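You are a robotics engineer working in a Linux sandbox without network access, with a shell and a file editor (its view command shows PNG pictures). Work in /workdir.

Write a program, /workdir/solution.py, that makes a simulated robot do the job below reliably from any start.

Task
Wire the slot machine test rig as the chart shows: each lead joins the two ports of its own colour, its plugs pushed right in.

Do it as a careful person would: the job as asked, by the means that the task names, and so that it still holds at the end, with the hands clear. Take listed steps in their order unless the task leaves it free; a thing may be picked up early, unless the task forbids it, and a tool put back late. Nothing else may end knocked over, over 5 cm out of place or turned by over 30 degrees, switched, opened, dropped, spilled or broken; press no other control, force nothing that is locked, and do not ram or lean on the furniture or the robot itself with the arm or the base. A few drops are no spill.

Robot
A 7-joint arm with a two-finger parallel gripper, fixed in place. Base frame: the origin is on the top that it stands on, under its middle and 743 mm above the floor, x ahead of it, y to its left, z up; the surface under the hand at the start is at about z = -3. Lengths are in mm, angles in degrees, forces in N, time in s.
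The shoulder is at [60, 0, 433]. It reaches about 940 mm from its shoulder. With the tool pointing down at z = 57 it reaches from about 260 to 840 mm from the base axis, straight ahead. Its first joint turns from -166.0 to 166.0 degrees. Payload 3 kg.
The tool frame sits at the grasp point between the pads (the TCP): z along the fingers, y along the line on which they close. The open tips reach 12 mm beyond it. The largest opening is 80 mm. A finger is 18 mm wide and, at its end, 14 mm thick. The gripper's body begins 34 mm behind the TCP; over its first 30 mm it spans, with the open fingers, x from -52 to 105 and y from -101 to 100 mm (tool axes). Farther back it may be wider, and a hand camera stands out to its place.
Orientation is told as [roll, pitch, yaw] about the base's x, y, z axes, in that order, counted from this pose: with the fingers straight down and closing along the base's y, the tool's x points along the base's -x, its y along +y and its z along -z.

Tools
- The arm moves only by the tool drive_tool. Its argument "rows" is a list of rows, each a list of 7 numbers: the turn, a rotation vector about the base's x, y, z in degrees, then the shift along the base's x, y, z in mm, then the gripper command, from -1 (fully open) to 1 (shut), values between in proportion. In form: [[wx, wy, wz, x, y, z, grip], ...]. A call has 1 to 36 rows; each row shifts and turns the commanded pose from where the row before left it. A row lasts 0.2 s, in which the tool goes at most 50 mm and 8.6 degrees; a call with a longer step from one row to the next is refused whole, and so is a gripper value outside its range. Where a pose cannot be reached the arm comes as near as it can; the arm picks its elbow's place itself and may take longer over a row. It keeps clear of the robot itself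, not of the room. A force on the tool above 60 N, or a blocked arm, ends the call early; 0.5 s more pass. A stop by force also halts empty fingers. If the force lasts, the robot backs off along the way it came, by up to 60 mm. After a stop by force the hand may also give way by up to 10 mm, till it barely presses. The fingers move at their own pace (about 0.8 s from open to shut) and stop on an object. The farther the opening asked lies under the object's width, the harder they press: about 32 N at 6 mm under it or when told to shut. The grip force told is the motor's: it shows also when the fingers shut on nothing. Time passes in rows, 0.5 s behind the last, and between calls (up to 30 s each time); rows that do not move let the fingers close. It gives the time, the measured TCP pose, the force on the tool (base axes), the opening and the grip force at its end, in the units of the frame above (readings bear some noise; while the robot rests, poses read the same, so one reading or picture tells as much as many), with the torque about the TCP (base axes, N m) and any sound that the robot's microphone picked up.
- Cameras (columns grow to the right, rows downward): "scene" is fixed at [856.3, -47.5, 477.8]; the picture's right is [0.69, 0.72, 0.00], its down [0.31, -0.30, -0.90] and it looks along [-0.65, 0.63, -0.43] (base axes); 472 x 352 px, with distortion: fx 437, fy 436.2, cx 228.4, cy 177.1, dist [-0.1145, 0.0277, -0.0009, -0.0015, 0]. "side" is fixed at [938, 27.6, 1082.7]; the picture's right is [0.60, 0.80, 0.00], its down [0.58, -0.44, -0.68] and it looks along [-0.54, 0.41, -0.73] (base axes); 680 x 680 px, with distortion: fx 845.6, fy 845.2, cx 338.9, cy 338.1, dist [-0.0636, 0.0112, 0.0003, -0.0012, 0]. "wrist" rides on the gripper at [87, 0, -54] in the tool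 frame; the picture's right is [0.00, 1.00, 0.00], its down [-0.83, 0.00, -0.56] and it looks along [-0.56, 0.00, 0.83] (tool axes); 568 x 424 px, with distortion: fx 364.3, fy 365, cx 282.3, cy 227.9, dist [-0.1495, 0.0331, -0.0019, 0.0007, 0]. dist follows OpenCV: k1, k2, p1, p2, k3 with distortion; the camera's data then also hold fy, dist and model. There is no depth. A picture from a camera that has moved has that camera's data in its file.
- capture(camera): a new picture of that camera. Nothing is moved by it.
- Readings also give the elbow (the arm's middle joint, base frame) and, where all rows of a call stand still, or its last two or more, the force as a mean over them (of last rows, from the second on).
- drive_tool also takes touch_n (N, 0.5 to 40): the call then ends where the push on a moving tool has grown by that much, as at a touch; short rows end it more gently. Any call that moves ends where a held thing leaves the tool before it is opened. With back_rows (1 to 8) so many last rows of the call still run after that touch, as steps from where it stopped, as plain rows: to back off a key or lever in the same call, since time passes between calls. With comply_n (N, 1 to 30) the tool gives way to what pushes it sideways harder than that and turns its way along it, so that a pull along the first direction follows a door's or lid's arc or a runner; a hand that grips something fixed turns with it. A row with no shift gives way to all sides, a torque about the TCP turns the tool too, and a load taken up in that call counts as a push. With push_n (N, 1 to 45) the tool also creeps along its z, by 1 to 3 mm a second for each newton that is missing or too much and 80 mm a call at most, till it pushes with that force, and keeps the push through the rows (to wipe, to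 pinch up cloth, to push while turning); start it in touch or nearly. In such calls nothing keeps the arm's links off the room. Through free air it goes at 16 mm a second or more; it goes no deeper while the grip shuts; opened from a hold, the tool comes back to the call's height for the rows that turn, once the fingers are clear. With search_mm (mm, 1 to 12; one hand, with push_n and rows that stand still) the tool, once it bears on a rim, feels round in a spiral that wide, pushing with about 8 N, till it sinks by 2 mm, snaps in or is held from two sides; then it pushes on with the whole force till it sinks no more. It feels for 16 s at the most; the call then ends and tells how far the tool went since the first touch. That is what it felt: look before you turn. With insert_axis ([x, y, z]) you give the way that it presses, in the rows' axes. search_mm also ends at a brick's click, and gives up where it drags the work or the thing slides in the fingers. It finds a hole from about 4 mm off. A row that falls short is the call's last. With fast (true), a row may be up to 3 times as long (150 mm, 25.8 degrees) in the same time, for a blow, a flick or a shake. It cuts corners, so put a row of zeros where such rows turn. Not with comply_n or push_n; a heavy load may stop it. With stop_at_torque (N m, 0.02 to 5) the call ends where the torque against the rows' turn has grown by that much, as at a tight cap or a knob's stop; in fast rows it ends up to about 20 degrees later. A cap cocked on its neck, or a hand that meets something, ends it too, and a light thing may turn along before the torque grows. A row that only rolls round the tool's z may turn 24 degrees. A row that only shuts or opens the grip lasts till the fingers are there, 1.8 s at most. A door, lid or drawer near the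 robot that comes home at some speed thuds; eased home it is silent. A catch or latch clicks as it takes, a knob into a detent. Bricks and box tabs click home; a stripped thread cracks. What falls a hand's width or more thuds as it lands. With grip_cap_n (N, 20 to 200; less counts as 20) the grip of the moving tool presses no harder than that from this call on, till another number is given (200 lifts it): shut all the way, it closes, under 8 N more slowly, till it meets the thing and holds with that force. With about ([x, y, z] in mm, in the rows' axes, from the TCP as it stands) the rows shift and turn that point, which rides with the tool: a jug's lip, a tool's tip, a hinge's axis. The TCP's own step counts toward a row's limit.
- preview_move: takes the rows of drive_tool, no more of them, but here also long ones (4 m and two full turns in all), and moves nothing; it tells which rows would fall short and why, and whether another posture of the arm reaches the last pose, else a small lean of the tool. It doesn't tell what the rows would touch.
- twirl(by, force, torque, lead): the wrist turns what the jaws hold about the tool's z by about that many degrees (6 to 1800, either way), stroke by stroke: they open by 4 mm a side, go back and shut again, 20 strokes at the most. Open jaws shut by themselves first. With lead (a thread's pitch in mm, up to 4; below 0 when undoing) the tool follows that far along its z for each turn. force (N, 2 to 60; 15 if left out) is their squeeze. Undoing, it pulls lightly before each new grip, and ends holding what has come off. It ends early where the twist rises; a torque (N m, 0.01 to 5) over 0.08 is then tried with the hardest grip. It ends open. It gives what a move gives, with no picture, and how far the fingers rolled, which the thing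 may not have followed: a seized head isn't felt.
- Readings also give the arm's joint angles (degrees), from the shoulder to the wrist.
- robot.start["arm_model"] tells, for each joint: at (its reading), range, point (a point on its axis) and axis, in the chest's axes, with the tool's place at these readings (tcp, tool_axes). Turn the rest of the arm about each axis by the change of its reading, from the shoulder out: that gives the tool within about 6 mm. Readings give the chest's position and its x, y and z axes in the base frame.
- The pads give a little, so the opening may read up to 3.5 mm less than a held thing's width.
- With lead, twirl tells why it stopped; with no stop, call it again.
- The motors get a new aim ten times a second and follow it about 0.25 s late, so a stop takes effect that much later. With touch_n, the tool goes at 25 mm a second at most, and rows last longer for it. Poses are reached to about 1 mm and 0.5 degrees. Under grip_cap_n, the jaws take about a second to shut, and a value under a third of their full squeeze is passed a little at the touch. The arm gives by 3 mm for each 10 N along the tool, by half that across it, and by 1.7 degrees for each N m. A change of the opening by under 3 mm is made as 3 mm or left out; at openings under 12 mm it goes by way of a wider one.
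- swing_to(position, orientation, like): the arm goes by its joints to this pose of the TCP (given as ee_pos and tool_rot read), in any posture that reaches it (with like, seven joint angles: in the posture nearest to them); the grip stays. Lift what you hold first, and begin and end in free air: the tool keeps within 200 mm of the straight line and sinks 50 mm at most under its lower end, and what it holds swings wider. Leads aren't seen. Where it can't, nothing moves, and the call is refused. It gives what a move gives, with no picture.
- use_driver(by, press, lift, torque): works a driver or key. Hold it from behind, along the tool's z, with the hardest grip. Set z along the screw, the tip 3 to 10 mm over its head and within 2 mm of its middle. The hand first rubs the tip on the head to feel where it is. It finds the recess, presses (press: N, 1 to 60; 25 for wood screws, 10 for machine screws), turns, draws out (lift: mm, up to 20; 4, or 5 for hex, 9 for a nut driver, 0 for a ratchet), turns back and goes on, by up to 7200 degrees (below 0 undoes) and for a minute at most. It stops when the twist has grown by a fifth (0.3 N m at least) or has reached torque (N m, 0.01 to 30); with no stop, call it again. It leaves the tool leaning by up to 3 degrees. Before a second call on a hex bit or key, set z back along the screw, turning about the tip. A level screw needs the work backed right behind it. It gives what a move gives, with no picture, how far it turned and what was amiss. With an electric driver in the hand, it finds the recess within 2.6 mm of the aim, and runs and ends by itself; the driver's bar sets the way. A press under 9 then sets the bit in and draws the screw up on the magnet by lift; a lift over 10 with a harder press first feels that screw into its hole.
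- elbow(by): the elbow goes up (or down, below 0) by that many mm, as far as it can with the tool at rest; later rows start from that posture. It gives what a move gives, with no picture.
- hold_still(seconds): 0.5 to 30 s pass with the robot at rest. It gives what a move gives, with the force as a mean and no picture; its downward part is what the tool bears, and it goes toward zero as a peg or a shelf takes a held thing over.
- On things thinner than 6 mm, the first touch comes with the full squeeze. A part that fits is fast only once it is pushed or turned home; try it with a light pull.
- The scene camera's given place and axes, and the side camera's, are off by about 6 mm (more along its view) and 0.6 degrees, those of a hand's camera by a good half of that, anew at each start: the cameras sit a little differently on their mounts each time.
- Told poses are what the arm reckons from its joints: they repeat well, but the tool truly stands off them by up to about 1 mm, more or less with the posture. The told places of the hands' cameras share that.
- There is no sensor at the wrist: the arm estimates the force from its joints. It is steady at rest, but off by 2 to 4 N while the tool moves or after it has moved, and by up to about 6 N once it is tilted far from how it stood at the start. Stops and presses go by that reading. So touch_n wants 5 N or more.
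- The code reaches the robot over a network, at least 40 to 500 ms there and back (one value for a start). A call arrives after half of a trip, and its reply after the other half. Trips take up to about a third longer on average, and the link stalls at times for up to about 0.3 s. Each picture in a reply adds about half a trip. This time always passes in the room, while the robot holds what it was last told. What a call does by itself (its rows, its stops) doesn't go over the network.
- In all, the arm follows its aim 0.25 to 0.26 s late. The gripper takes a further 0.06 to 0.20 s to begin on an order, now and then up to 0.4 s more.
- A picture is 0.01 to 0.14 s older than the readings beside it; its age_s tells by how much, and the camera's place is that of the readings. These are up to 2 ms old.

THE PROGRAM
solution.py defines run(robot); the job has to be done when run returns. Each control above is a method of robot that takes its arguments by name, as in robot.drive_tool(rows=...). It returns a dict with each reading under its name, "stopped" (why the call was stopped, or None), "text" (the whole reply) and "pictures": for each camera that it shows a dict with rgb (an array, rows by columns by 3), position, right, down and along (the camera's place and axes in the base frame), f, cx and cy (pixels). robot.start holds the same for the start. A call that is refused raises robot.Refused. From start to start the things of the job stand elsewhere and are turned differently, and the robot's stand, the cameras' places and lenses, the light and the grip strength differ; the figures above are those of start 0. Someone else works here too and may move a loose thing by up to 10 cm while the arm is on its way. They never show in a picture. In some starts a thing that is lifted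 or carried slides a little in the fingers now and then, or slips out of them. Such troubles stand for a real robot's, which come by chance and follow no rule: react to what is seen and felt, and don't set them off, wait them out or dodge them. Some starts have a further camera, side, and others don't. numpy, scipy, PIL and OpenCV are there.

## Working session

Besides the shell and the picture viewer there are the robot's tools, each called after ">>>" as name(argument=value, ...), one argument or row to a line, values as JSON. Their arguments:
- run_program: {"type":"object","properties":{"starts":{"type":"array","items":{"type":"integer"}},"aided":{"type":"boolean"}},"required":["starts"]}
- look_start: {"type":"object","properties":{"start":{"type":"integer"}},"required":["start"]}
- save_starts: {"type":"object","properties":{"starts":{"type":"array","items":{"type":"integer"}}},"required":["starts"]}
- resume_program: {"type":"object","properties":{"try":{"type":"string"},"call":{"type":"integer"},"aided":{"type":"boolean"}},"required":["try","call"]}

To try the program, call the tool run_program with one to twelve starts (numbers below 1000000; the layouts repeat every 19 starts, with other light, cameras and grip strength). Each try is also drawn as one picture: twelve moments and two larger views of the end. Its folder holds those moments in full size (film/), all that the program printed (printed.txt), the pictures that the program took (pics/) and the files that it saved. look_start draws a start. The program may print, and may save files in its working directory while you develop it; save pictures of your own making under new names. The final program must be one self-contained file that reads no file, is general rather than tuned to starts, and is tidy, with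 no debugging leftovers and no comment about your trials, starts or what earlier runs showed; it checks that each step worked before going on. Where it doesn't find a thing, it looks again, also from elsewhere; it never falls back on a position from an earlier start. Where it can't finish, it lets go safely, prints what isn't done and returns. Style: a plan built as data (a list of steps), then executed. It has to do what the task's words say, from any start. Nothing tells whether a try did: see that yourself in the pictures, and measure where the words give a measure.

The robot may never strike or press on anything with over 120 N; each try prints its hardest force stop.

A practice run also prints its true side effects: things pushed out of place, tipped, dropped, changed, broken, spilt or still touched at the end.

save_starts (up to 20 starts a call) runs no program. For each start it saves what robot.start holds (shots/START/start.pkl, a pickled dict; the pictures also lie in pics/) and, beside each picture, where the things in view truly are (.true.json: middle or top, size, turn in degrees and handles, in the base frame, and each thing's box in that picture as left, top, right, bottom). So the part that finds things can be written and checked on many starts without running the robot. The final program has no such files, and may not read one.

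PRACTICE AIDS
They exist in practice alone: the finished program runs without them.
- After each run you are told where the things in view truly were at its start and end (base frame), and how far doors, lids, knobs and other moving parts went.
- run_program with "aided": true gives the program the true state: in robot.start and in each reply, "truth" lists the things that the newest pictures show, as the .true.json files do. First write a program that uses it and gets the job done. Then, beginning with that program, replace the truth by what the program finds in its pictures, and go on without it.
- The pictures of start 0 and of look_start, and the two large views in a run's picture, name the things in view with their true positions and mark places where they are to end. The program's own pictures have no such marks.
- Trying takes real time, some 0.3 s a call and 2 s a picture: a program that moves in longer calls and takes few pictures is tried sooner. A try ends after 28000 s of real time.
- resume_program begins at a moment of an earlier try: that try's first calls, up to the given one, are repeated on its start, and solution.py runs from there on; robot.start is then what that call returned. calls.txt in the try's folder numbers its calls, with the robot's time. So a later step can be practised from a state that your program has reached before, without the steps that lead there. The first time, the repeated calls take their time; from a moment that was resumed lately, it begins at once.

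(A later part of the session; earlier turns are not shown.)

```bash
cd /workdir && sed -n 1,420p src/d_job.py
```

```text
# ---------------------------------------------------------------- the job

HOVER = 65.0
CARRY = 58.0
STANDOFF = 6.0
SLACK = 1.6

# The stages of a push: the force, and how the plug is rocked about its own x, y and z.
ROCKS = [(0, -2.5, 0), (0, 0, 2), (0, 2.5, 0), (0, 0, -2), (3, -1, 0), (-3, -1, 0), (0, -5, 0), (0, 5, 0), (0, 0, 0)]
PUSHES = [(force, (0, 0, 0)) for force in (10, 16, 22, 26, 28, 32, 36, 40, 43, 46, 48)]
PUSHES += [(50, rock) for rock in ROCKS for _ in range(2)]
PULLS = [(force, 0) for force in (8, 12, 16, 20, 24)]
PULLS += [(30, side * rock) for rock in (3, 3, 4, 4, 4, 5, 5, 5, 6, 6) for side in (1, 1, -1, -1)]


class Job:
    """What is known about the rig and the leads, and the steps that the plan is made of."""

    def __init__(self, robot):
        self.robot, self.arm = robot, Arm(robot)
        self.rig = None
        self.measured = set()
        self.loose = {colour: [] for colour in COLOURS}
        self.cleared = set()
        self.filled = set()
        self.home = set()
        self.failed = []

    # ---- getting about

    def fixtures(self, but=None):
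        plugs = [Plug(port[0], self.rig.seat(port)) for port in self.filled if port != but]
        return self.rig.boxes() + [box for plug in plugs for box in plug_boxes(plug)]

    def travel(self, *poses):
        """Goes through free air."""
        if self.arm.move(*poses) or np.linalg.norm(self.arm.pose.pos - poses[-1].pos) > 12:
            raise Setback("the hand did not get to where it was sent")

    def rise(self, height):
        """Lifts the hand gently until no part of it is lower than a height over the table."""
        lack = self.rig.table + height - self.arm.pose.apply(np.r_[PALM, fingers(self.arm.width)])[:, 2].min()
        if lack > 3:
            self.arm.move(self.arm.pose + lack * UP, step=5, touch_n=20)

    def glance(self, colour, guess, *options):
        """Fits a plug in a picture from where the hand is, which may be over a device."""
        view = View(self.arm.picture(), self.rig.mount)
        if self.rig.local(view.eye)[1] > 0 and self.rig.local(guess.pos)[2] < PORT_HEIGHT:
            view.blank(colour, self.rig.boxes()[1:])
        return fit_plug(view, colour, guess, *options)

    def look(self, poses):
        """Takes a picture from the first of these poses that is reachable and clear."""
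        boxes = self.fixtures()
        for pose, reachable in zip(poses, self.arm.reachable(poses)):
            if reachable and clearance(pose, boxes) > 15 and self.arm.allows(pose):
                self.travel(pose)
                return self.arm.picture()
        raise Setback("there is no place to look from")

    # ---- the rig

    def find_rig(self):
        """Finds the hub roughly in the fixed cameras, and goes to see it; failing that, looks all round."""
        arm = self.arm
        base = arm.shoulder * [1, 1, 0]
        spots = [hit[1] for hit in find_hub(View(self.robot.start["pictures"]["scene"]), base + [200, 0, 0], 700)[:2]]
        spots += [base + 520 * flat(angle) for angle in (0, -45, -90, 45, 90)]
        self.travel(Pose([*arm.pose.pos[:2], 380], arm.pose.axes))
        for spot in spots:
            azimuth = bearing(spot - base)
            radius = np.clip(np.linalg.norm(spot - base) - 110, 320, 600)
            self.travel(Pose(base + radius * flat(azimuth) + 380 * UP, hand_axes(azimuth + 180)))
            score, front, heading = find_hub(View(arm.picture()), spot, 350)[0]
            if score > 0.4 and self.confirm_rig(front, heading):
                return
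        raise Setback("the rig was not found")

    def confirm_rig(self, front, heading):
        self.rig = Rig(front, heading)
        above = Pose(self.rig.point(0, -110, 340), hand_axes(heading, 20))
        if not self.arm.reachable([above])[0]:
            return False
        self.travel(above)
        picture = self.look([viewpoint(self.rig.point(0, 20, 50), hand_axes(heading, lean), 300, 25) for lean in (40, 30, 20)])
        self.rig = Rig(*find_hub(View(picture), self.rig.point(0, 50, 0), 220, 2.0)[0][1:])
        if sum(self.rig.sight(picture, colour, "tab", (16, 12)) for colour in COLOURS) < 3:
            self.travel(above)
            return False
        self.rig.solve()
        return True

    def measure_hub(self, swing, lean, distance, angle):
        """Sights the hub's marks from one more side, which also shows how the camera sits."""
        axes = [hand_axes(self.rig.heading + swing * share, lean) for share in (1, 0.6, 0.3, 0)]
        picture = self.look([viewpoint(self.rig.point(0, 0, 45), a, distance, angle) for a in axes])
        for colour in COLOURS:
            self.rig.sight(picture, colour, "tab", (12, 8))
            if lean > 30 and self.rig.sight(picture, colour, "hub", (12, 8)):
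                self.measured.add((colour, "hub"))
        self.rig.solve()

    def measure_port(self, port):
        """Finds a port's field and hole, looking again from elsewhere if need be."""
        side = np.sign(PORTS[port])
        views = [viewpoint(self.rig.mark(*port), hand_axes(self.rig.heading - side * swing, lean), distance, 12)
                 for swing in (0, 20, 40, 60) for lean in (55, 45) for distance in (200, 250)]
        for skip, reach in ((0, (14, 10)), (3, (25, 14)), (6, (40, 14)), (9, (40, 14))):
            if self.rig.sight(self.look(views[skip:]), *port, reach):
                self.rig.solve()
                self.measured.add(port)
                return
        raise Setback("the port was not found")

    # ---- the leads

    def look_down(self, spot, distance, slant=0.0):
        """A view of a spot from above; where that is out of reach, from farther back along the row."""
        rig = self.rig
        far = -np.sign((spot - self.arm.shoulder) @ rig.along)
        poses = [viewpoint(spot, hand_axes(rig.heading + swing, lean + slant, far * roll), distance, lean)
                 for swing in (0, 25 * far) for roll in (0, 10, 20, 30, 40) for lean in (30, 20, 40)]
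        return View(self.look(poses), rig.mount)

    def survey(self, spot, distance, slant=0.0):
        return Overview(self.look_down(spot, distance, slant), self.rig, self.fixtures()[1:])

    def overlook(self, spot, distance, slant=0.0):
        """Looks at the table round a spot, and notes the plugs that lie there."""
        overview = self.survey(spot, distance, slant)
        for colour, fresh in overview.plugs.items():
            unseen = [plug for plug in self.loose[colour]
                      if not overview.lookup(overview.seen, plug.pose.apply(SIGNS * [35, 25, 0])).all()
                      and all(np.linalg.norm(plug.pose.pos - other.pose.pos) > 25 for other in fresh)]
            self.loose[colour] = (fresh + unseen)[:self.free_ends(colour)]
        return overview

    def free_ends(self, colour):
        return 2 - sum(port[0] == colour for port in self.filled)

    def scan(self, u):
        self.overlook(self.rig.point(u, -100, 0), 330)

    def choose_plug(self, port):
        """Of a lead's loose plugs, the one that lies toward a port."""
        colour, kind = port
        outward = np.sign(PORTS[colour, "unit"]) * (1 if kind == "unit" else -1)
        return max(self.loose[colour], key=lambda plug: outward * self.rig.local(plug.pose.pos)[0])

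    def locate(self, port):
        """Gives the plug for a port as it lies now, with an overview of its surroundings."""
        colour = port[0]
        middle = (PORTS[colour, "hub"] + PORTS[colour, "unit"]) / 2
        places = [(PORTS[port], -100, 330, 0), (middle, -110, 380, 0), (PORTS[colour, "hub"], -130, 300, 15),
                  (PORTS[colour, "unit"], -130, 300, 15), (middle, -170, 260, -10), (-middle, -110, 380, 0)]
        for u, n, distance, slant in places:
            if len(self.loose[colour]) < self.free_ends(colour):
                self.overlook(self.rig.point(u, n, 0), distance, slant)
            if len(self.loose[colour]) == self.free_ends(colour):
                break
        for _ in range(3):
            if not self.loose[colour]:
                break
            spot = self.choose_plug(port).pose.pos
            overview = self.overlook(spot, 250)
            if self.loose[colour]:
                plug = self.choose_plug(port)
                if any(plug is fresh for fresh in overview.plugs[colour]) and np.linalg.norm(plug.pose.pos - spot) < 70:
                    return plug, overview
        raise Setback("the plug was not found")

    # ---- choosing a grasp

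    def reaching(self, grasps, *poses):
        """The grasps with which the arm reaches a plug in all of these poses."""
        for pose in poses:
            if grasps:
                grasps = list(itertools.compress(grasps, self.arm.reachable([pose @ grasp.hold for grasp in grasps])))
        return grasps

    def grasps_at(self, plug, overview):
        """The grasps that take a plug where it is, each with a mark for the cables in its way, the best first."""
        rig, fixtures = self.rig, self.fixtures()
        neighbours = [box for plugs in self.loose.values() for other in plugs if other is not plug for box in plug_boxes(other)]
        own = Box(plug.pose, (-50, -13, -50), (21, 13, 50)).distance(overview.level(plug.pose.pos[2] + 3)) < 0
        cables = {colour: mask & ~(own & (colour == plug.colour)) for colour, mask in overview.covered.items()}
        lying = np.any(list(cables.values()), 0)
        raised = np.zeros_like(lying)
        for port in self.filled:
            raised |= cables[port[0]] & (np.linalg.norm(overview.grid - rig.seat(port).pos, axis=-1) < 100)
        marks = {}
        for grasp in self.reaching(GRASPS, plug.pose, plug.pose + HOVER * UP):
            hand = plug.pose @ grasp.hold
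            if (clearance(hand, fixtures, grasp.gape) < 3 or clearance(hand, neighbours, grasp.gape) < 1
                    or hand.apply(PALM)[:, 2].min() < rig.table + 8):
                continue
            points = hand.apply(np.r_[PALM, fingers(grasp.gape)])
            tips = points[points[:, 2] < rig.table + 5]
            passing = points[points[:, 2] < rig.table + PORT_HEIGHT] * [1, 1, 0] + (rig.table + PORT_HEIGHT - 4) * UP
            across = plug.pose.apply(skin((grasp.along - 8, -6, 9), (grasp.along + 12, 6, 9), 2))
            marks[grasp] = (3 * overview.lookup(lying, tips).any() + 15 * overview.lookup(raised, passing).any()
                            + 8 * overview.lookup(overview.others(plug.colour), across).any()
                            + 4 * self.failed.count((plug.colour, grasp)))
        return dict(sorted(marks.items(), key=lambda item: item[0].cost + item[1]))

    def grasps_into(self, port):
        """The grasps that can push a plug into a port, the best first."""
        seat, fixtures = self.rig.seat(port), self.fixtures(port)
        grasps = self.reaching([grasp for grasp in GRASPS if grasp.firm], self.approach(port), seat, seat + 30 * UP)
        return [grasp for grasp in grasps if clearance(seat @ grasp.hold, fixtures) > 2]

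    def way(self, start, goal):
        """The poses through which a plug is carried, up to the one over its goal."""
        poses = [Pose([*pose.pos[:2], self.rig.table + CARRY], pose.axes) for pose in (start, goal)]
        nearness = self.rig.local(start.pos)[1] + 55
        if nearness > 0:
            poses.insert(1, poses[0] + -nearness * self.rig.inward)
        return poses

    def first_allowed(self, plug, grasps, goal, *onward):
        for grasp in grasps[:8]:
            poses = [plug.pose + HOVER * UP, plug.pose, *self.way(plug.pose, goal), goal, *onward]
            if self.arm.allows(*[pose @ grasp.hold for pose in poses]):
                return grasp
        return None

    def approach(self, port):
        """The pose of a plug whose nose stands just off a port."""
        return self.rig.seat(port) + -(NOSES[port[0]][0] + STANDOFF) * self.rig.inward

    def clear_spots(self, plug, port):
        """Poses on the table from which a plug is easy to take to its port, the best first."""
        rig = self.rig
        start = rig.local(plug.pose.pos)[0]
        overview = self.survey(rig.point(start + np.clip(PORTS[port] - start, -90, 90), -110, 0), 330)
        taken = overview.others(plug.colour) | ~overview.seen
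        others = [other.pose.pos for plugs in self.loose.values() for other in plugs if other is not plug]
        anchors = [rig.seat(other).pos for other in self.filled if other[0] == plug.colour]
        leashes = [max(np.linalg.norm(place - anchor) for place in (plug.pose.pos, rig.seat(port).pos)) + 10 for anchor in anchors]
        patch = plane(np.zeros(3), flat(0), flat(90), 36, 34, 3)
        rated = []
        for u, n in itertools.product(start + np.arange(-180, 181, 15), range(-165, -65, 15)):
            pose = Pose(rig.point(u, n, BODY[2] / 2), turn(UP, rig.heading))
            if any(np.linalg.norm(pose.pos - anchor) > leash for anchor, leash in zip(anchors, leashes)):
                continue
            if all(np.linalg.norm(pose.pos - other) > 52 for other in others):
                cost = 1500 * overview.lookup(taken, pose.apply(patch)).mean()
                cost += 120 * sum(rig.overhang(other, pose.pos) for other in self.cleared - {port})
                rated.append((cost + np.linalg.norm(pose.pos - plug.pose.pos) / 2 + abs(u - PORTS[port]) / 4 + abs(n + 105) / 3, pose))
        return [pose for _, pose in sorted(rated, key=lambda pair: pair[0])]

    def plan_shift(self, plug, port, grasps):
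        """A grasp and a clear spot to lay a plug on, from where the best grasp can take it to its port."""
        fixtures, entering = self.fixtures(), self.grasps_into(port)
        spots = self.clear_spots(plug, port) if entering and grasps else []
        if not spots:
            return None, None
        outward = [spot + 28 * flat(bearing(spot.pos - self.arm.shoulder)) for spot in spots]
        handy = self.arm.reachable([spot @ entering[0].hold for spot in spots + outward]).reshape(2, -1).all(0)
        for spot in list(itertools.compress(spots, handy))[:12]:
            fitting = [grasp for grasp in self.reaching(list(grasps)[:150], spot) if clearance(spot @ grasp.hold, fixtures) > 6]
            grasp = self.first_allowed(plug, fitting, spot)
            if grasp:
                return grasp, spot
        return None, None

    # ---- handling a plug

    def take(self, pose, grasp):
        """Comes down on a plug from above and closes the fingers on it."""
        arm, hand, landing = self.arm, pose @ grasp.hold, pose @ grasp.landing
        arm.move(landing + 35 * UP, landing, step=4, touch_n=8)
        if arm.pose.pos[2] > landing.pos[2] + 3:
            raise Setback("something is in the fingers' way")
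        if not np.allclose(landing.pos, hand.pos):
            arm.move(landing, step=5, touch_n=10)
            arm.grip = 1 - (grasp.gape - 4) / 40
            arm.move(hand + 0.4 * (landing.pos - hand.pos) * UP)
        arm.grip, arm.squeeze = 1.0, grasp.squeeze
        arm.move(hand)
        arm.stay()
        if not 0.65 * grasp.span < arm.width < grasp.gape - 6:
            raise Setback("the fingers did not close on the plug alone")

    def pick(self, plug, grasp):
        """Takes a loose plug, after a last look from close by. Gives the hand's pose in the plug's axes."""
        arm, hold = self.arm, grasp.hold
        arm.open(grasp.gape)
        self.travel(plug.pose @ hold + HOVER * UP)
        score, pose = self.glance(plug.colour, plug.pose, LYING)
        if score < 0.45 or np.linalg.norm(pose.pos - plug.pose.pos) > 7:
            raise Setback("the plug has moved")
        pose = Pose([*pose.pos[:2], self.rig.table + BODY[2] / 2], turn(UP, pose.heading))
        try:
            self.take(pose, grasp)
        except Setback:
            self.failed.append((plug.colour, grasp))
            raise
        found = pose.inverse.apply(arm.pose.pos)
        hold = Pose([found[0], hold.pos[1], found[2]], hold.axes)
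        score, pose = self.glance(plug.colour, arm.pose @ hold.inverse, TAKEN, -8)
        return Pose([pose.inverse.apply(arm.pose.pos)[0], *hold.pos[1:]], hold.axes) if score > 0.5 else hold

    def carry(self, hold, *poses):
        """Takes the held plug through poses, and stops where it catches or slips out."""
        if self.arm.move(*[pose @ hold for pose in poses], step=5, pace=4, touch_n=14) or self.arm.width < 3:
            raise Setback("the plug caught on something or slipped out")

    def lay(self, hold, spot):
        self.carry(hold, *self.way(self.arm.pose @ hold.inverse, spot), spot + 20 * UP)
        self.arm.move(spot @ hold + UP, step=3, touch_n=7)
        self.let_go()

    def let_go(self):
        """Opens and lifts the hand. Its cable may wedge a plug between the fingers, so they open wider on the way."""
        arm = self.arm
        if arm.grip == 1:
            arm.squeeze = FIRM
            arm.open(max(GAPE, arm.width + 7))
            arm.move(arm.pose + 10 * UP, step=5, touch_n=20)
            arm.open(44)
        self.rise(HOVER)

    def check_hold(self, port, hold):
        """Sees over a port how the plug really sits in the fingers. Gives the hand's pose in the plug's axes."""
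        above = self.approach(port) + (CARRY - PORT_HEIGHT) * UP
        for aside in (0, 45):
            self.carry(hold, above + -aside * self.outward(port))
            expected = self.arm.pose @ hold.inverse
            score, pose = self.glance(port[0], expected, HELD, -8)
            _, y, z = expected.inverse.apply(pose.pos)
            if score > 0.5 and np.hypot(y, z) > 3.5:
                raise Setback("the plug has slid in the fingers")
            if score > 0.5:
                hold = hold + [0, -y, -z * (abs(z) > 1.3)]
                break
        if aside:
            self.carry(hold, above)
        return hold

    def lack(self, port, hold):
        """How far the held plug is from being right in."""
        return -self.rig.seat(port).inverse.apply((self.arm.pose @ hold.inverse).pos)[0]

    def bear(self, port, hold, force, rock=(0, 0, 0)):
        """One step toward a force along a plug in its port. Gives why it was stopped, or None.

        The arm yields under a load, so the hand is kept straight by its readings and gives way sideways.
        """
        arm, inward = self.arm, self.rig.inward
        spin = 0.8 * rotation_between(arm.pose.axes, (self.rig.seat(port).nudged(np.r_[0, 0, 0, rock]) @ hold).axes)
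        push = -arm.force @ inward
        shift = np.clip(0.35 * (force - push), -3, 4) * inward + 0.09 * (arm.force + push * inward)
        return arm.strain(spin, shift + np.cross(np.radians(spin), arm.pose.pos - self.rig.mark(*port)))

    def push(self, port, hold):
        """Pushes ever harder till the plug snaps in, rocking it if it binds. Gives whether its nose is in the hole."""
        arm, inward, rim = self.arm, self.rig.inward, NOSES[port[0]][0] - 2
        for force, rock in PUSHES:
            if self.bear(port, hold, force, rock):
                break
            push, lack = -arm.force @ inward, self.lack(port, hold)
            tip = (arm.pose @ hold.inverse).apply([BODY[0] / 2 + lack, 0, 0])
            astray = np.linalg.norm(tip - self.rig.mark(*port)) > 6
            snapped = "snap" in arm.sounds
            if astray or lack < (-3 if snapped else -0.5) or (push > 21 and (snapped or lack > rim)):
                break
        arm.relax()
        return "snap" in arm.sounds or self.lack(port, hold) < rim

    def insert(self, port, hold):
        """Puts the held plug into its port, feeling for the hole where the nose meets the rim."""
        arm, inward, nose = self.arm, self.rig.inward, NOSES[port[0]][0]
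        self.carry(hold, *self.way(arm.pose @ hold.inverse, self.approach(port))[:-1])
        for search, trust in ((0, 1), (3, 0), (5, 0.5)):
            seen = self.check_hold(port, hold)
            seen = seen + (1 - trust) * (hold.pos - seen.pos) * UP
            self.carry(seen, self.approach(port))
            arm.move(self.approach(port) @ seen + 3 * inward)
            arm.sounds = ""
            arm.move(self.rig.seat(port) @ seen, step=1.5, touch_n=8)
            if search and "snap" not in arm.sounds:
                arm.move(arm.pose + -2 * inward)
                arm.stay(2, push_n=12, search_mm=search, insert_axis=inward.tolist())
            if self.push(port, seen):
                self.filled.add(port)
                return self.let_go()
            arm.move(arm.pose + -(nose + STANDOFF - self.lack(port, seen)) * inward, step=4)
        raise Setback("the plug did not go in")

    def take_rear(self, port, pose, goal):
        """Takes a port's plug by its strain relief, so that it can be pushed into a goal. Gives the hand's pose in its axes."""
        fixtures = self.fixtures(port)
        places = (pose + HOVER * UP, pose, self.approach(goal) + 4 * self.outward(goal), self.rig.seat(goal))
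        for grasp in REAR_GRASPS:
            hands = [place @ grasp.hold for place in places]
            if min(clearance(hand, fixtures, grasp.gape) for hand in hands) > 2 and self.arm.allows(*hands):
                self.arm.open(grasp.gape)
                self.travel(hands[0])
                self.take(pose, grasp)
                self.arm.sounds = ""
                return grasp.hold
        raise Setback("the plug cannot be reached")

    def press_home(self, port, pose):
        """Pushes in, from behind, a plug that stands out of its port."""
        self.push(port, self.take_rear(port, pose, port))
        self.let_go()

    def transfer(self, source, port):
        """Waggles the plug out of one port, pulling no harder than the fingers hold, and puts it into another."""
        arm = self.arm
        hold = self.take_rear(source, self.inspect(source), port)
        width, most = arm.width, min(0.8 * arm.reading["gripper_force"], 30)
        for force, rock in PULLS:
            if self.bear(source, hold, -min(force, most), rock * hold.axes[:, 2]) or self.lack(source, hold) > 7:
                break
```

```bash
cd /workdir && sed -n 420,560p src/d_job.py && cat src/e_plan.py && cat build.sh && cat dev/trace.py
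```

```text
                break
        arm.relax()
        if "pop" not in arm.sounds and (self.lack(source, hold) < 7 or arm.width < width - 1):
            raise Setback("the plug did not come out")
        self.filled.discard(source)
        self.home.discard(source)
        self.carry(hold, self.approach(source))
        self.insert(port, hold)

    def inspect(self, port):
        """Looks down along a port's face. Gives the pose of its plug."""
        seat, inward, mouth = self.rig.seat(port), self.rig.inward, Pose([BODY[0] / 2, 0, 0], np.eye(3))
        guesses = [seat @ mouth.nudged(np.r_[-out, 0, 0, 0, 0, yaw]) @ mouth.inverse
                   for out, yaw in ((0, 0), (5, 0), (5, 14), (5, -14))]
        for distance, slant in ((200, 0), (240, 5), (280, 0)):
            view = self.look_down(seat.pos + 7 * inward, distance, slant)
            score, pose = max((fit_plug(view, port[0], guess, PLUGGED) for guess in guesses), key=lambda fit: fit[0])
            x, y, _ = (seat @ mouth).inverse.apply((pose @ mouth).pos)
            if score > 0.4 and abs(y) < 5 and -4 < -x < NOSES[port[0]][0] - 1:
                return pose if -x > SLACK else seat
        self.filled.discard(port)
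        raise Setback("the port is empty")

    def recover(self):
        """Lays down whatever is held, away from the faces and within easy reach, and lifts the hand."""
        arm, rig = self.arm, self.rig
        if rig is None:
            return
        plugged = any(np.linalg.norm(rig.seat(port).apply([-12, 0, 5]) - arm.pose.pos) < 24 for port in self.filled)
        lowest = arm.pose.apply(fingers(arm.width))[:, 2].min() - rig.table
        if arm.grip == 1 and arm.width > 3 and lowest > 10 and not plugged:
            back = arm.pose + -max(rig.local(arm.pose.pos)[1] + 100, 0) * rig.inward + (2 - lowest) * UP
            far = np.sign((back.pos - arm.shoulder) @ rig.along) * rig.along
            spots = [back + -shift * far for shift in (0, -30, 30, -60, 60, 90, 120, 150, 180)]
            handy = arm.reachable([Pose(spot.pos + 25 * far, hand_axes(rig.heading)) for spot in spots])
            spot = spots[int((handy & arm.reachable(spots)).argmax())]
            arm.move(back + (lowest - 2) * UP, spot + (lowest - 2) * UP, step=5, touch_n=20)
            arm.move(spot, step=4, touch_n=8)
        self.let_go()

    # ---- wiring

    def plan_direct(self, plug, port, overview, grasps, choosy):
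        """A grasp that takes a plug straight to its port. While choosy, only a good one, of a plug that lies free."""
        entering = self.grasps_into(port)
        usable = set(entering)
        if choosy:
            footprint = plug.pose.apply(skin((-29, -11, 0), (24, 11, 0), 2))
            if not entering or overview.lookup(overview.others(plug.colour), footprint).sum() > 4:
                return None
            best = entering[0]
            usable = {grasp for grasp in entering if grasp.cost < best.cost + 3.2
                      and grasp in grasps and grasps[grasp] < min(grasps.values()) + 5}
        return self.first_allowed(plug, [grasp for grasp in grasps if grasp in usable], self.approach(port), self.rig.seat(port))

    def shift(self, plug, grasp, spot):
        hold = self.pick(plug, grasp)
        self.note(plug, spot)
        self.lay(hold, spot)

    def note(self, plug, *poses):
        """Notes where a plug will lie from now on, if anywhere."""
        rest = [other for other in self.loose[plug.colour] if other is not plug]
        self.loose[plug.colour] = rest + [Plug(plug.colour, pose) for pose in poses]

    def make_room(self, port):
        """Moves aside the loose plugs that would be hard to get at once a port has its plug."""
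        self.cleared.add(port)
        for other in PORTS:
            if other != port and other not in self.filled and self.loose[other[0]]:
                if self.rig.overhang(port, self.choose_plug(other).pose.pos) > 0.6:
                    plug, overview = self.locate(other)
                    grasp, spot = self.plan_shift(plug, other, self.grasps_at(plug, overview))
                    if grasp:
                        self.shift(plug, grasp, spot)

    def bring(self, owner, port):
        """Takes the loose plug that belongs to one port into a port, by way of a clear spot where it lies badly."""
        for shifts in range(4):
            plug, overview = self.locate(owner)
            grasps = self.grasps_at(plug, overview)
            grasp = self.plan_direct(plug, port, overview, grasps, shifts < 2)
            if grasp is None:
                grasp, spot = self.plan_shift(plug, port, grasps)
                if grasp:
                    self.shift(plug, grasp, spot)
                    continue
                grasp = self.plan_direct(plug, port, overview, grasps, False)
            if grasp is None:
                break
            hold = self.pick(plug, grasp)
            self.note(plug)
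            return self.insert(port, hold)
        raise Setback("the plug cannot be taken where it lies")

    def remote(self, port):
        """Whether only a rolled hand reaches a port. Its plug is then given that hold in the hub's port."""
        return not self.reaching([grasp for grasp in GRASPS if grasp.firm], self.approach(port) + 8 * self.outward(port))

    def connect(self, port):
        """Sees to it that a port has its plug, right in."""
        hub = (port[0], "hub")
        for unmeasured in {port, hub} - self.measured:
            self.measure_port(unmeasured)
        self.home.discard(port)
        if port not in self.filled and port != hub and self.remote(port):
            if hub not in self.filled:
                self.bring(port, hub)
            self.transfer(hub, port)
        elif port not in self.filled:
            self.bring(port, port)
        for _ in range(2):
            pose = self.inspect(port)
            if np.allclose(pose.pos, self.rig.seat(port).pos):
                return self.home.add(port)
            self.press_home(port, pose)
        raise Setback("the plug is not right in")

    def withdraw(self):
        self.let_go()
        self.rise(150)

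    def port_order(self):
        """The ports in an order that keeps the wired leads out of the way of the plugs that are still loose."""
        places = {port: self.choose_plug(port).pose.pos for port in PORTS if self.loose[port[0]]}
        remote = list(filter(self.remote, PORTS))

        @functools.cache
        def trouble(first, later):
            if later in remote or later not in places:
                return 100.0 * (later in remote)
            u, n, _ = self.rig.local(places[later])
            left, right = sorted((PORTS[first[0], "hub"], PORTS[first[0], "unit"]))
            fenced = first[0] != later[0] and left - 25 < u < right + 25 and n > -160
            return 10 * self.rig.overhang(first, places[later]) + fenced * 200 / (right - left) + (right - left) / 1000

        return min(itertools.permutations(PORTS), key=lambda order: sum(itertools.starmap(trouble, itertools.combinations(order, 2))))

    def outward(self, port):
        """The way along the row that leads away from the robot at a port."""
        return np.sign((self.rig.seat(port).pos - self.arm.shoulder) @ self.rig.along) * self.rig.along


# ---------------------------------------------------------------- the plan

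Step = namedtuple("Step", "action args tries")

SURVEY = [
    Step("find_rig", (), 2),
    Step("measure_hub", (0, 55, 220, 25), 1),
    Step("measure_hub", (-35, 45, 220, 22), 1),
    Step("measure_hub", (0, 5, 200, 20), 1),
    Step("measure_hub", (50, 45, 220, 22), 1),
    *[Step("measure_port", ((colour, "unit"),), 1) for colour in ("yellow", "red", "green", "blue")],
    *[Step("scan", (u,), 1) for u in (250, 0, -250)],
]


def wiring_plan(ports):
    """Every port is connected, then all are gone over again: each look mends what it finds amiss."""
    wiring = [step for port in ports for step in (Step("make_room", (port,), 2), Step("connect", (port,), 4))]
    return wiring + [Step("connect", (port,), 3) for port in ports]


def execute(job, plan):
    for step in plan:
        for _ in range(step.tries):
            try:
                getattr(job, step.action)(*step.args)
                break
            except (Setback, job.robot.Refused):
                job.recover()
        if job.rig is None:
            return


def run(robot):
    job = Job(robot)
    execute(job, SURVEY)
    if job.rig is not None:
        execute(job, wiring_plan(job.port_order()))
        job.withdraw()
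    undone = [f"{colour} plug at the {kind}" for colour, kind in PORTS if (colour, kind) not in job.home]
    print("Not done: " + ", ".join(undone) if undone else "All eight plugs are in.")
#!/bin/sh
cd /workdir && cat src/[a-e]_*.py > final.py && if [ "$1" = final ]; then cp final.py solution.py; else cat final.py dev/trace.py > solution.py; fi && python3 -m py_compile solution.py


import sys, pickle as _pk, time as _time, traceback as _tb
_say = open("say.txt", "w"); _depth = [0]; _J = [None]
def _fmt(x):
    j = _J[0]
    if isinstance(x, Pose):
        if j is not None and j.rig is not None and np.linalg.norm(x.pos) > 100:
            l = j.rig.frame.inverse @ x
            return "P(%.1f %.1f %.1f h%.0f)" % (*l.pos, wrap(l.heading - 90))
        return "p(%.1f %.1f %.1f)" % tuple(x.pos)
    if isinstance(x, Grasp): return "G" + str(tuple(x))
    if isinstance(x, RearGrasp): return "R" + str(tuple(x))
    if isinstance(x, Plug): return x.colour + _fmt(x.pose)
    if isinstance(x, (list, tuple)):
        return "[" + " ".join(_fmt(y) for y in x[:8]) + "]"
    if isinstance(x, (float, np.floating)): return "%.2f" % x
    if isinstance(x, np.ndarray): return str(x.round(1)) if x.size < 8 else "arr"
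    if isinstance(x, (Overview, View, dict)): return type(x).__name__
    return str(x)
def _note(*a): print("  " * _depth[0] + " ".join(map(str, a)), file=_say, flush=True)
class _Rec:
    def __init__(s, robot):
        s._r = robot; s.start = robot.start; s.Refused = robot.Refused; s.log = [("start", {}, robot.start)]; s.prev = 0; s.line = []
    def __getattr__(s, name):
        f = getattr(s._r, name)
        def call(**kw):
            r = f(**kw); s.log.append((name, kw, r)); j = _J[0]; n = len(s.log) - 1
            if name == "drive_tool":
                odd = {k: v for k, v in r.items() if k.startswith(("out of", "heard", "the tool went", "the fore", "the upper", "the hand"))}
                if sys._getframe(2).f_code.co_name == "strain" and not r["stopped"]:
                    L = sys._getframe(3).f_locals; j.arm.reading = r
                    s.line.append("%.0f:%.1f%s" % (-np.array(r["wrist_force"]) @ j.rig.inward, j.lack(L["port"], L["hold"]), r["heard"] if "heard" in r else ""))
                elif j.rig is not None and (r["stopped"] or odd):
                    f_ = np.array(r["wrist_force"]) @ j.rig.frame.axes
                    _note("#%d t%.0f" % (n, r["clock"]), j.rig.local(r["ee_pos"]).round(1), "F", f_.round(0), "w", r["gripper_width"], {k: v for k, v in kw.items() if k not in ("rows", "insert_axis", "grip_cap_n")}, ("TOUCH" if "as much as was asked" in (r["stopped"] or "") else (r["stopped"] or "")[8:75]), odd or "")
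            if name == "capture": s.lastpic = n
            if name == "preview_move" and "would fall short" in r: _note("#%d preview" % n, r["would fall short"][:90])
            if name == "capture": s.lastpic = n
            return r
        return call
def _wrap(cls, name):
    f = getattr(cls, name, None)
    if f is None: return
    def g(self, *a, **k):
        if cls is Job: _J[0] = self
        quiet = name in ("check_hold", "inspect", "overlook", "plan_shift", "locate", "port_order", "push", "insert")
        if name in ("insert", "recover") and self.robot.line: _note("pull", *self.robot.line); self.robot.line = []
        if name == "take": quiet = type(a[1]) is Grasp
        if not quiet: _note(name, *map(_fmt, a))
        _depth[0] += 1
        try: r = f(self, *a, **k)
        except Exception as e:
            _note("!!", name, repr(e)); raise
        finally: _depth[0] -= 1
        if name == "check_hold":
            d = a[1] @ r.inverse
            _note("hold #%d" % self.robot.lastpic, d.pos.round(1), "w", self.arm.width, "s%.2f" % _fit[0])
        elif name == "overlook": _note("overlook #%d" % self.robot.lastpic, *[_fmt(p) for v in r.plugs.values() for p in v])
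        elif name == "push": _note("push", *self.robot.line, "=", _fmt(r)); self.robot.line = []
        elif name == "pick": _note("ref x%.1f s%.2f" % (r.pos[0] - a[1].along, _fit[0]))
        elif name in ("insert", "locate", "pick", "take"): pass
        elif name == "inspect": _note("inspect #%d" % self.robot.lastpic, "%.2f" % _fit[0], _fmt(self.rig.seat(a[0]).inverse @ _fit[1]), "h%.0f" % wrap(_fit[1].heading - self.rig.heading))
        elif quiet or r is not None: _note("=", name, _fmt(r))
        return r
    setattr(cls, name, g)
for _n in "find_rig overlook locate plan_shift pick lay check_hold insert push inspect recover connect withdraw press_home transfer take port_order".split(): _wrap(Job, _n)
_fit = [0, None, None]; _fit_plug = fit_plug
def fit_plug(view, *a):
    r = _fit_plug(view, *a)
    if view is not _fit[2] or r[0] > _fit[0]: _fit[:] = [*r, view]
    return r
_run = run
def run(robot):
    r = _Rec(robot); t0 = _time.process_time()
    try: _run(r)
    except Exception: _note(_tb.format_exc()); print("CRASH", _tb.format_exc()[-300:])
    finally:
        _note("cpu %.0f" % (_time.process_time() - t0), "grip", max(x[2].get("gripper_force", 0) for x in r.log))
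        _pk.dump((r.log, _J[0].rig.state if _J[0] and _J[0].rig else None), open("log.pkl", "wb"))
```

```bash
cd /workdir && cat src/b_vision.py
```

```text
# ---------------------------------------------------------------- pictures

def opponent(rgb):
    """Brightness, red against green and warm against blue, on a log scale."""
    v = np.log(np.asarray(rgb, np.float32) + 12)
    return np.stack([v.mean(-1), v[..., 0] - v[..., 1], (v[..., 0] + v[..., 1]) / 2 - v[..., 2]], -1)


class View:
    """A picture with its camera, corrected for how the camera really sits on its mount."""

    def __init__(self, picture, mount=np.zeros(6)):
        self.rgb = picture["rgb"]
        u, _, vt = np.linalg.svd(np.array([picture["right"], picture["down"], picture["along"]], float))
        self.eye = np.array(picture["position"], float) + mount[:3] @ (u @ vt)
        self.axes = Rotation.from_rotvec(mount[3:], degrees=True).as_matrix() @ u @ vt
        self.focal = np.array([picture["f"], picture.get("fy", picture["f"])])
        self.centre = np.array([picture["cx"], picture["cy"]])
        self.dist = np.array(picture.get("dist", np.zeros(5)), float)
        self.tints = None

    def pixels(self, points):
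        q = (np.asarray(points, float) - self.eye) @ self.axes.T
        depth = np.maximum(q[..., 2], 1e-3)
        x, y = np.clip(q[..., 0] / depth, -1.3, 1.3), np.clip(q[..., 1] / depth, -1.3, 1.3)
        k1, k2, p1, p2, k3 = self.dist
        r = x * x + y * y
        gain = 1 + r * (k1 + r * (k2 + r * k3))
        bent = np.stack([x * gain + 2 * p1 * x * y + p2 * (r + 2 * x * x),
                         y * gain + p1 * (r + 2 * y * y) + 2 * p2 * x * y], -1)
        return bent * self.focal + self.centre

    def sample(self, image, points):
        px = self.pixels(points).astype(np.float32)
        height, width = image.shape[:2]
        inside = (px[..., 0] >= 0) & (px[..., 0] <= width - 1) & (px[..., 1] >= 0) & (px[..., 1] <= height - 1)
        return cv2.remap(image, px[..., 0], px[..., 1], cv2.INTER_LINEAR, borderMode=cv2.BORDER_REPLICATE), inside

    def tint(self, colour):
        """How far each pixel leans to a lead's colour."""
        if self.tints is None:
            light, red, warm = np.moveaxis(opponent(cv2.GaussianBlur(np.float32(self.rgb), (0, 0), 0.9)), -1, 0)
            self.tints = {
                "yellow": warm + 0.25 * (light - 4.5) - 2 * np.maximum(np.abs(red - 0.12) - 0.15, 0),
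                "red": red,
                "blue": np.minimum(-warm, 0.5 * red - warm + 0.1),
                "green": np.minimum(-red, warm - 0.5 * red + 0.1),
            }
        return self.tints[colour]

    def blank(self, colour, boxes):
        """Takes what some boxes hide out of a colour's picture."""
        mask = np.zeros(self.rgb.shape[:2], np.uint8)
        for box in boxes:
            points = box.pose.apply(skin(box.middle - box.half, box.middle + box.half, 5))
            sights = (points - self.eye) @ self.axes.T
            points = points[np.abs(sights[:, :2]).max(1) < 1.2 * sights[:, 2]]
            if len(points) > 2:
                cv2.fillConvexPoly(mask, cv2.convexHull(np.int32(self.pixels(points))), 1)
        self.tint(colour)[mask > 0] = np.nan


# ---------------------------------------------------------------- finding the rig

def rounded_box(grid, size, radius):
    q = np.abs(grid[..., :2]) - np.array(size) / 2 + radius
    distance = np.linalg.norm(np.maximum(q, 0), axis=-1) + np.minimum(q.max(-1), 0) - radius
    return np.clip(0.5 - distance / 0.8, 0, 1).astype(np.float32)


def peak(scores):
    """The best score and its place from the middle, to a part of a cell."""
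    row, col = np.unravel_index(scores.argmax(), scores.shape)
    if row in (0, scores.shape[0] - 1) or col in (0, scores.shape[1] - 1):
        return 0.0, np.zeros(2)
    offset = []
    for index, line in ((col, scores[row]), (row, scores[:, col])):
        a, b, c = line[index - 1:index + 2]
        offset.append(index + 0.5 * (a - c) / min(a - 2 * b + c, -1e-9) - (len(line) - 1) / 2)
    return float(scores.max()), np.array(offset)


def find_hub(view, centre, reach, step=4.0):
    """Places that look like the hub's top, as (score, middle of its face, heading), the best first."""
    top = np.full((96, 196, 3), 225, np.uint8)
    top[58:88, 13:184] = 140
    top[33:42, 14:94] = 130
    for k, rgb in enumerate(COLOURS.values()):
        top[4:14, 12 + 48 * k:40 + 48 * k] = rgb
    weights = np.float32([1, 1.5, 1.5])
    pattern = cv2.GaussianBlur(opponent(top), (0, 0), 1.5) * weights
    pattern = cv2.resize(pattern, None, fx=1 / step, fy=1 / step, interpolation=cv2.INTER_AREA)
    image = opponent(cv2.GaussianBlur(view.rgb, (0, 0), 0.8)) * weights
    origin = np.array([centre[0], centre[1], HUB_HEIGHT])
    level, seen = view.sample(image, plane(origin, flat(0), flat(90), reach, reach, step))
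    level = level + np.random.default_rng(0).normal(0, 0.04, level.shape).astype(np.float32)
    seen = cv2.erode(seen.astype(np.uint8), np.ones((15, 15), np.uint8))
    size, middle = level.shape[0], (level.shape[0] - 1) / 2
    rows, cols = pattern.shape[:2]
    found = []
    for angle in range(0, 360, 4):
        spin = cv2.getRotationMatrix2D((middle, middle), angle, 1)
        turned = cv2.warpAffine(level, spin, (size, size), borderMode=cv2.BORDER_REFLECT)
        scores = cv2.matchTemplate(turned, pattern, cv2.TM_CCOEFF_NORMED)
        scores *= cv2.warpAffine(seen, spin, (size, size))[rows // 2:, cols // 2:][:scores.shape[0], :scores.shape[1]]
        _, score, _, (col, row) = cv2.minMaxLoc(scores)
        front = origin + step * ((col + (cols - 1) / 2 - middle) * flat(angle) + (row - 0.5 - middle) * flat(angle + 90))
        found.append((score, front * [1, 1, 0], angle + 90.0))
    best = []
    for hit in sorted(found, key=lambda hit: -hit[0]):
        if all(np.linalg.norm(hit[1] - other[1]) > 120 for other in best):
            best.append(hit)
    return best


def find_mark(view, centre, right, up, colour, size, hole, reach, step=0.4):
    """The score and the pixel of a coloured tab, or of a port's field with its hole."""
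    half = np.array(size) / 2 + 3
    grid = plane(np.zeros(3), flat(0), flat(90), *half, step)
    pattern = rounded_box(grid, size, 2.5 if hole else 0.5)
    if hole:
        pattern = pattern - rounded_box(grid, hole, 3.0 if hole[0] == hole[1] else 0.3)
    hue = opponent(COLOURS[colour])[1:]
    image = opponent(view.rgb)[..., 1:] @ (hue / np.linalg.norm(hue))
    patch, seen = view.sample(image, plane(centre, right, up, *(half + reach), step))
    scores = cv2.matchTemplate(patch, pattern, cv2.TM_CCOEFF_NORMED)
    scores[cv2.matchTemplate(np.float32(~seen), np.ones_like(pattern), cv2.TM_CCORR) > 0.5] = 0
    score, offset = peak(scores)
    return score, view.pixels(centre + step * (offset[0] * right + offset[1] * up))


class Rig:
    """The row of devices and the wrist camera's seat, fitted together to all sightings of the coloured marks."""

    def __init__(self, front, heading):
        self.guess = np.r_[np.zeros(6), front, heading, np.zeros(8)]
        self.spread = np.r_[[4.0] * 3, [0.4] * 3, 30, 30, 12, 5, [25.0, 2.5] * 4]
        self.state = self.guess.copy()
        self.sightings = []

    mount = property(lambda self: self.state[:6])
    heading = property(lambda self: self.state[9])
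    frame = property(lambda self: Pose(self.state[6:9], turn(UP, self.heading - 90)))
    table = property(lambda self: self.state[8])
    along = property(lambda self: flat(self.heading - 90))
    inward = property(lambda self: flat(self.heading))

    def point(self, u, n, h):
        return self.state[6:9] + u * self.along + n * self.inward + h * UP

    def local(self, points):
        return self.frame.inverse.apply(points)

    def mark(self, colour, kind):
        if kind == "tab":
            return self.point(PORTS[colour, "hub"], TAB_SETBACK, HUB_HEIGHT)
        shift = self.state[10:].reshape(4, 2)[list(COLOURS).index(colour)] * (kind == "unit")
        return self.point(PORTS[colour, kind] + shift[0], shift[1], PORT_HEIGHT)

    def seat(self, port):
        """The pose of a plug that is right in."""
        return Pose(self.mark(*port) - BODY[0] / 2 * self.inward, turn(UP, self.heading))

    def overhang(self, port, place):
        """How far a port's plug and cable, once they are in, are in the way of fingers at a place: 0 to 1."""
        mate = PORTS[port[0], "hub"] + PORTS[port[0], "unit"] - PORTS[port]
        path = CABLE_BEND * [np.sign(mate - PORTS[port]), 1] + [PORTS[port], 0]
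        return float(np.clip((55 - np.linalg.norm(path - self.local(place)[:2], axis=1).min()) / 20, 0, 1))

    def boxes(self):
        """The devices and the chart behind them."""
        boxes = [Box(self.frame, (-300, 110, -50), (300, 400, 280))]
        for name, (width, depth, height) in DEVICES.items():
            u, n, _ = np.zeros(3) if name == "hub" else self.local(self.mark(name, "unit"))
            boxes.append(Box(self.frame, (u - width / 2 - 3, n, -50), (u + width / 2 + 3, n + depth, height + 2)))
        return boxes

    def sight(self, picture, colour, kind, reach):
        shape = (self.inward, colour, TAB, None) if kind == "tab" else (UP, colour, FIELD, HOLES[colour])
        score, pixel = find_mark(View(picture, self.mount), self.mark(colour, kind), self.along, *shape, np.array(reach))
        if score > 0.58:
            self.sightings.append((picture, colour, kind, pixel))
        return score > 0.58

    def misfit(self, state):
        self.state = state
        pictures = {id(sighting[0]): sighting[0] for sighting in self.sightings}
        views = {key: View(picture, self.mount) for key, picture in pictures.items()}
        errors = [views[id(picture)].pixels(self.mark(colour, kind)) - pixel for picture, colour, kind, pixel in self.sightings]
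        return np.concatenate(errors + [0.5 * (state - self.guess) / self.spread])

    def solve(self):
        self.state = least_squares(self.misfit, self.state, loss="soft_l1", x_scale=self.spread).x


# ---------------------------------------------------------------- finding plugs

Plug = namedtuple("Plug", "colour pose")

# How far a plug may be off its guessed pose: along and about its own x, y and z.
LYING = (8, 8, 0.5, 1, 1, 25)
TAKEN = (4, 1.5, 0.05, 0.1, 0.1, 1.5)
HELD = (0.05, 1.5, 4, 1, 0.1, 1.5)
PLUGGED = (6, 2, 0.3, 0.3, 0.3, 4)


def plug_parts(colour):
    """Corner points of a plug's three convex parts: rounded body, strain relief and nose."""
    octant = np.array([v for v in np.ndindex(3, 3, 3) if max(v) == 2], float)
    body = SIGNS[:, None] * (BODY / 2 - 2 + 2 * octant / np.linalg.norm(octant, axis=1, keepdims=True))
    ring = np.array([[0, *flat(angle)[:2]] for angle in range(0, 360, 30)])
    relief = np.r_[4.5 * ring - [16, 0, 0], 2.75 * ring - [29, 0, 0]]
    nose = SIGNS * np.array(NOSES[colour]) / 2 + [(BODY[0] + NOSES[colour][0]) / 2, 0, 0]
    return body.reshape(-1, 3), relief, nose


def plug_boxes(plug):
    return [Box(plug.pose, part.min(0) - 30 * UP, part.max(0)) for part in plug_parts(plug.colour)]


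def contour(view, pose, colour):
    """Points of a plug that lie on its coloured outline in a view, and the outward directions in the picture."""
    parts = plug_parts(colour)
    pixels = [view.pixels(pose.apply(part)).astype(np.float32) for part in parts]
    hulls = [cv2.convexHull(px, returnPoints=False)[:, 0] for px in pixels]
    facing = pose.inverse.apply(view.eye)[0] > BODY[0] / 2
    points, normals = [], []
    for k, count, covers in ((0, 60, (1, 2) if facing else (1,)), (1, 20, (0,))):
        loop = np.r_[hulls[k], hulls[k][0]]
        sides = np.diff(pixels[k][loop], axis=0)
        run = np.r_[0, np.cumsum(np.linalg.norm(sides, axis=1) + 1e-6)]
        stops = np.linspace(0, run[-1], count, endpoint=False)
        spots = np.stack([np.interp(stops, run, column) for column in parts[k][loop].T], 1)
        keep = spots[:, 0] > -28
        for other in covers:
            shape = pixels[other][hulls[other]]
            keep &= [cv2.pointPolygonTest(shape, px.tolist(), True) < -1.5 for px in view.pixels(pose.apply(spots))]
        points.append(spots[keep])
        normals.append(sides[np.searchsorted(run, stops[keep], "right") - 1, ::-1] * [1, -1])
    if facing:
        _, width, height = NOSES[colour]
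        root = np.array([[BODY[0] / 2, y, height / 2] for y in range(-4, 5, 2) if abs(y) < width / 2 - 1])
        across = view.pixels(pose.apply(root + [0, 1, 0])) - view.pixels(pose.apply(root))
        points.append(root)
        normals.append(across[:, ::-1] * [-1, 1])
    normals = np.concatenate(normals)
    return np.concatenate(points), normals / (np.linalg.norm(normals, axis=1, keepdims=True) + 1e-9)


def edges(image, pixels, normals, reach):
    """Where an image falls off most along each direction, and by how much (nan outside the picture)."""
    offsets = np.arange(-reach - 2, reach + 2.01, 0.5)
    spots = (pixels[:, None] + offsets[:, None] * normals[:, None]).astype(np.float32)
    profile = cv2.remap(image, spots[..., 0], spots[..., 1], cv2.INTER_LINEAR, borderValue=np.nan)
    fall = np.nan_to_num(profile[:, :-4] - profile[:, 4:])
    index = 1 + (fall * np.exp(-0.5 * (offsets[2:-2] / (reach + 1)) ** 2))[:, 1:-1].argmax(1)
    before, best, after = (fall[np.arange(len(fall)), index + k] for k in (-1, 0, 1))
    shift = np.clip(0.5 * (before - after) / np.minimum(before - 2 * best + after, -1e-6), -1, 1)
    return offsets[2:-2][index] + 0.5 * shift, np.where(np.isnan(profile).any(1), np.nan, best)


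def fit_plug(view, colour, guess, spread, rear=-np.inf):
    """Lays a plug's outline (ahead of x = rear) on a picture. Gives the share of it that was found, and the pose."""
    change, spread = np.zeros(6), np.array(spread, float)
    scale = view.focal[0] / np.linalg.norm(guess.pos - view.eye)
    for reach in np.array([6, 5, 3, 2, 1.5]) * scale:
        pose = guess.nudged(change)
        points, normals = contour(view, pose, colour)
        points, normals = points[points[:, 0] > rear], normals[points[:, 0] > rear]
        if len(points) < 15:
            return 0.0, guess
        pixels = view.pixels(pose.apply(points))
        offset, fall = edges(view.tint(colour), pixels, normals, max(2.0, reach))
        seen = ~np.isnan(fall)
        if seen.sum() < 15:
            return 0.0, guess
        weight = np.clip(np.nan_to_num(fall) / max(0.6 * np.nanmedian(fall), 0.07), 0, 1) ** 2
        moved = [view.pixels(guess.nudged(change + step).apply(points)) for step in 0.1 * np.eye(6)]
        slopes = ((np.array(moved) - pixels) * normals).sum(2).T / 0.1
        trust = weight
        for _ in range(5):
            step = np.linalg.solve(slopes.T * trust @ slopes + np.diag(spread ** -2), slopes.T * trust @ offset - change / spread ** 2)
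            miss = (offset - slopes @ step) / (0.5 + 0.15 * reach)
            trust = weight / (1 + miss ** 2)
        change += step
    found = weight * (np.abs(miss) < 2)
    x, y = points[:, 0], points[:, 1]
    zones = [x < -18, (x > -18) & (x < -14), (np.abs(x) < 14) & (y > 0), (np.abs(x) < 14) & (y < 0), x > 14]
    shares = [found[zone & seen].mean() for zone in zones if (zone & seen).any()]
    return float(np.mean(shares) + min(shares)) / 2, guess.nudged(change)


class Overview:
    """One picture laid flat on the table: the plugs that lie there and the spots that each lead covers."""

    STEP = 1.5

    def __init__(self, view, rig, hidden):
        self.view = view
        height = view.eye[2] - rig.table
        centre = view.eye - view.axes[2] * height / min(view.axes[2, 2], -0.5)
        reach = min(height, 300)
        self.grid = plane(np.r_[centre[:2], rig.table + 6], flat(0), flat(90), reach, reach, self.STEP)
        inward = rig.local(self.grid)[..., 1]
        seen = np.uint8(view.sample(view.rgb, self.grid)[1] & (inward < 40))
        for box in hidden:
            rays = np.maximum(box.corners, [-np.inf, -np.inf, rig.table]) - view.eye
            shadow = view.eye + rays * (6 - height) / np.minimum(rays[:, 2:], -10)
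            cv2.fillConvexPoly(seen, cv2.convexHull(np.int32((shadow - self.grid[0, 0])[:, :2] / self.STEP)), 0)
        self.seen = seen > 0
        self.covered, self.plugs = {}, {}
        disc = cv2.getStructuringElement(cv2.MORPH_ELLIPSE, (7, 7))
        top = self.seen & (inward > -200)
        for colour, least in (("yellow", 0.1), ("red", 0.12), ("blue", -0.1), ("green", -0.1)):
            image = view.sample(view.tint(colour), self.grid)[0]
            ground = cv2.medianBlur(np.uint8(np.clip(100 * (image + 1), 0, 255)), 45) / 100 - 1
            ground = np.maximum(ground, max(least, np.median(image[top]) if top.any() else least))
            rise = np.float32(np.maximum(image - ground, 0) * (self.seen & (image > least + 0.25)))
            self.covered[colour] = rise > 0.25
            self.plugs[colour] = self.fit_blobs(colour, cv2.morphologyEx(rise, cv2.MORPH_OPEN, disc))

    def fit_blobs(self, colour, solid):
        bumps = cv2.GaussianBlur(np.minimum(solid, 0.5), (0, 0), 6 / self.STEP)
        found = []
        for _ in range(5):
            row, col = np.unravel_index(bumps.argmax(), bumps.shape)
            if bumps[row, col] < 0.08:
                break
            cv2.circle(bumps, (int(col), int(row)), int(20 / self.STEP), 0, -1)
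            blob = self.grid[(np.linalg.norm(self.grid - self.grid[row, col], axis=-1) < 24) & (solid > solid[row, col] / 2)]
            if len(blob) < 20:
                continue
            heading = bearing(np.linalg.eigh(np.cov(blob.T))[1][:, -1])
            fits = []
            for extras in ((0, 180), (45, 90, 135, 225, 270, 315)):
                if all(score < 0.7 for score, _ in fits):
                    fits += [fit_plug(self.view, colour, Pose(blob.mean(0) + UP, turn(UP, heading + extra)), LYING) for extra in extras]
            found.append(max(fits, key=lambda fit: fit[0]))
        plugs = []
        for score, pose in sorted(found, key=lambda fit: -fit[0]):
            if score > 0.48 and all(np.linalg.norm(pose.pos - other.pose.pos) > 15 for other in plugs):
                plugs.append(Plug(colour, Pose(pose.pos, turn(UP, pose.heading))))
        return plugs

    def level(self, z):
        """The points at another height that the camera sees in line with the grid's."""
        rays = self.grid - self.view.eye
        return self.view.eye + rays * (z - self.view.eye[2]) / rays[..., 2:]

    def lookup(self, mask, points):
        """Which points lie on a mask, as the camera sees them."""
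        corner, rays = self.grid[0, 0] - self.view.eye, points - self.view.eye
        cells = np.round((rays * corner[2] / rays[..., 2:] - corner)[..., :2] / self.STEP).astype(int)
        inside = ((cells >= 0) & (cells < len(mask))).all(-1)
        cells = np.clip(cells, 0, len(mask) - 1)
        return mask[cells[..., 1], cells[..., 0]] & inside

    def others(self, colour):
        """The spots covered by the leads of the other colours."""
        return np.any([mask for other, mask in self.covered.items() if other != colour], 0)
```

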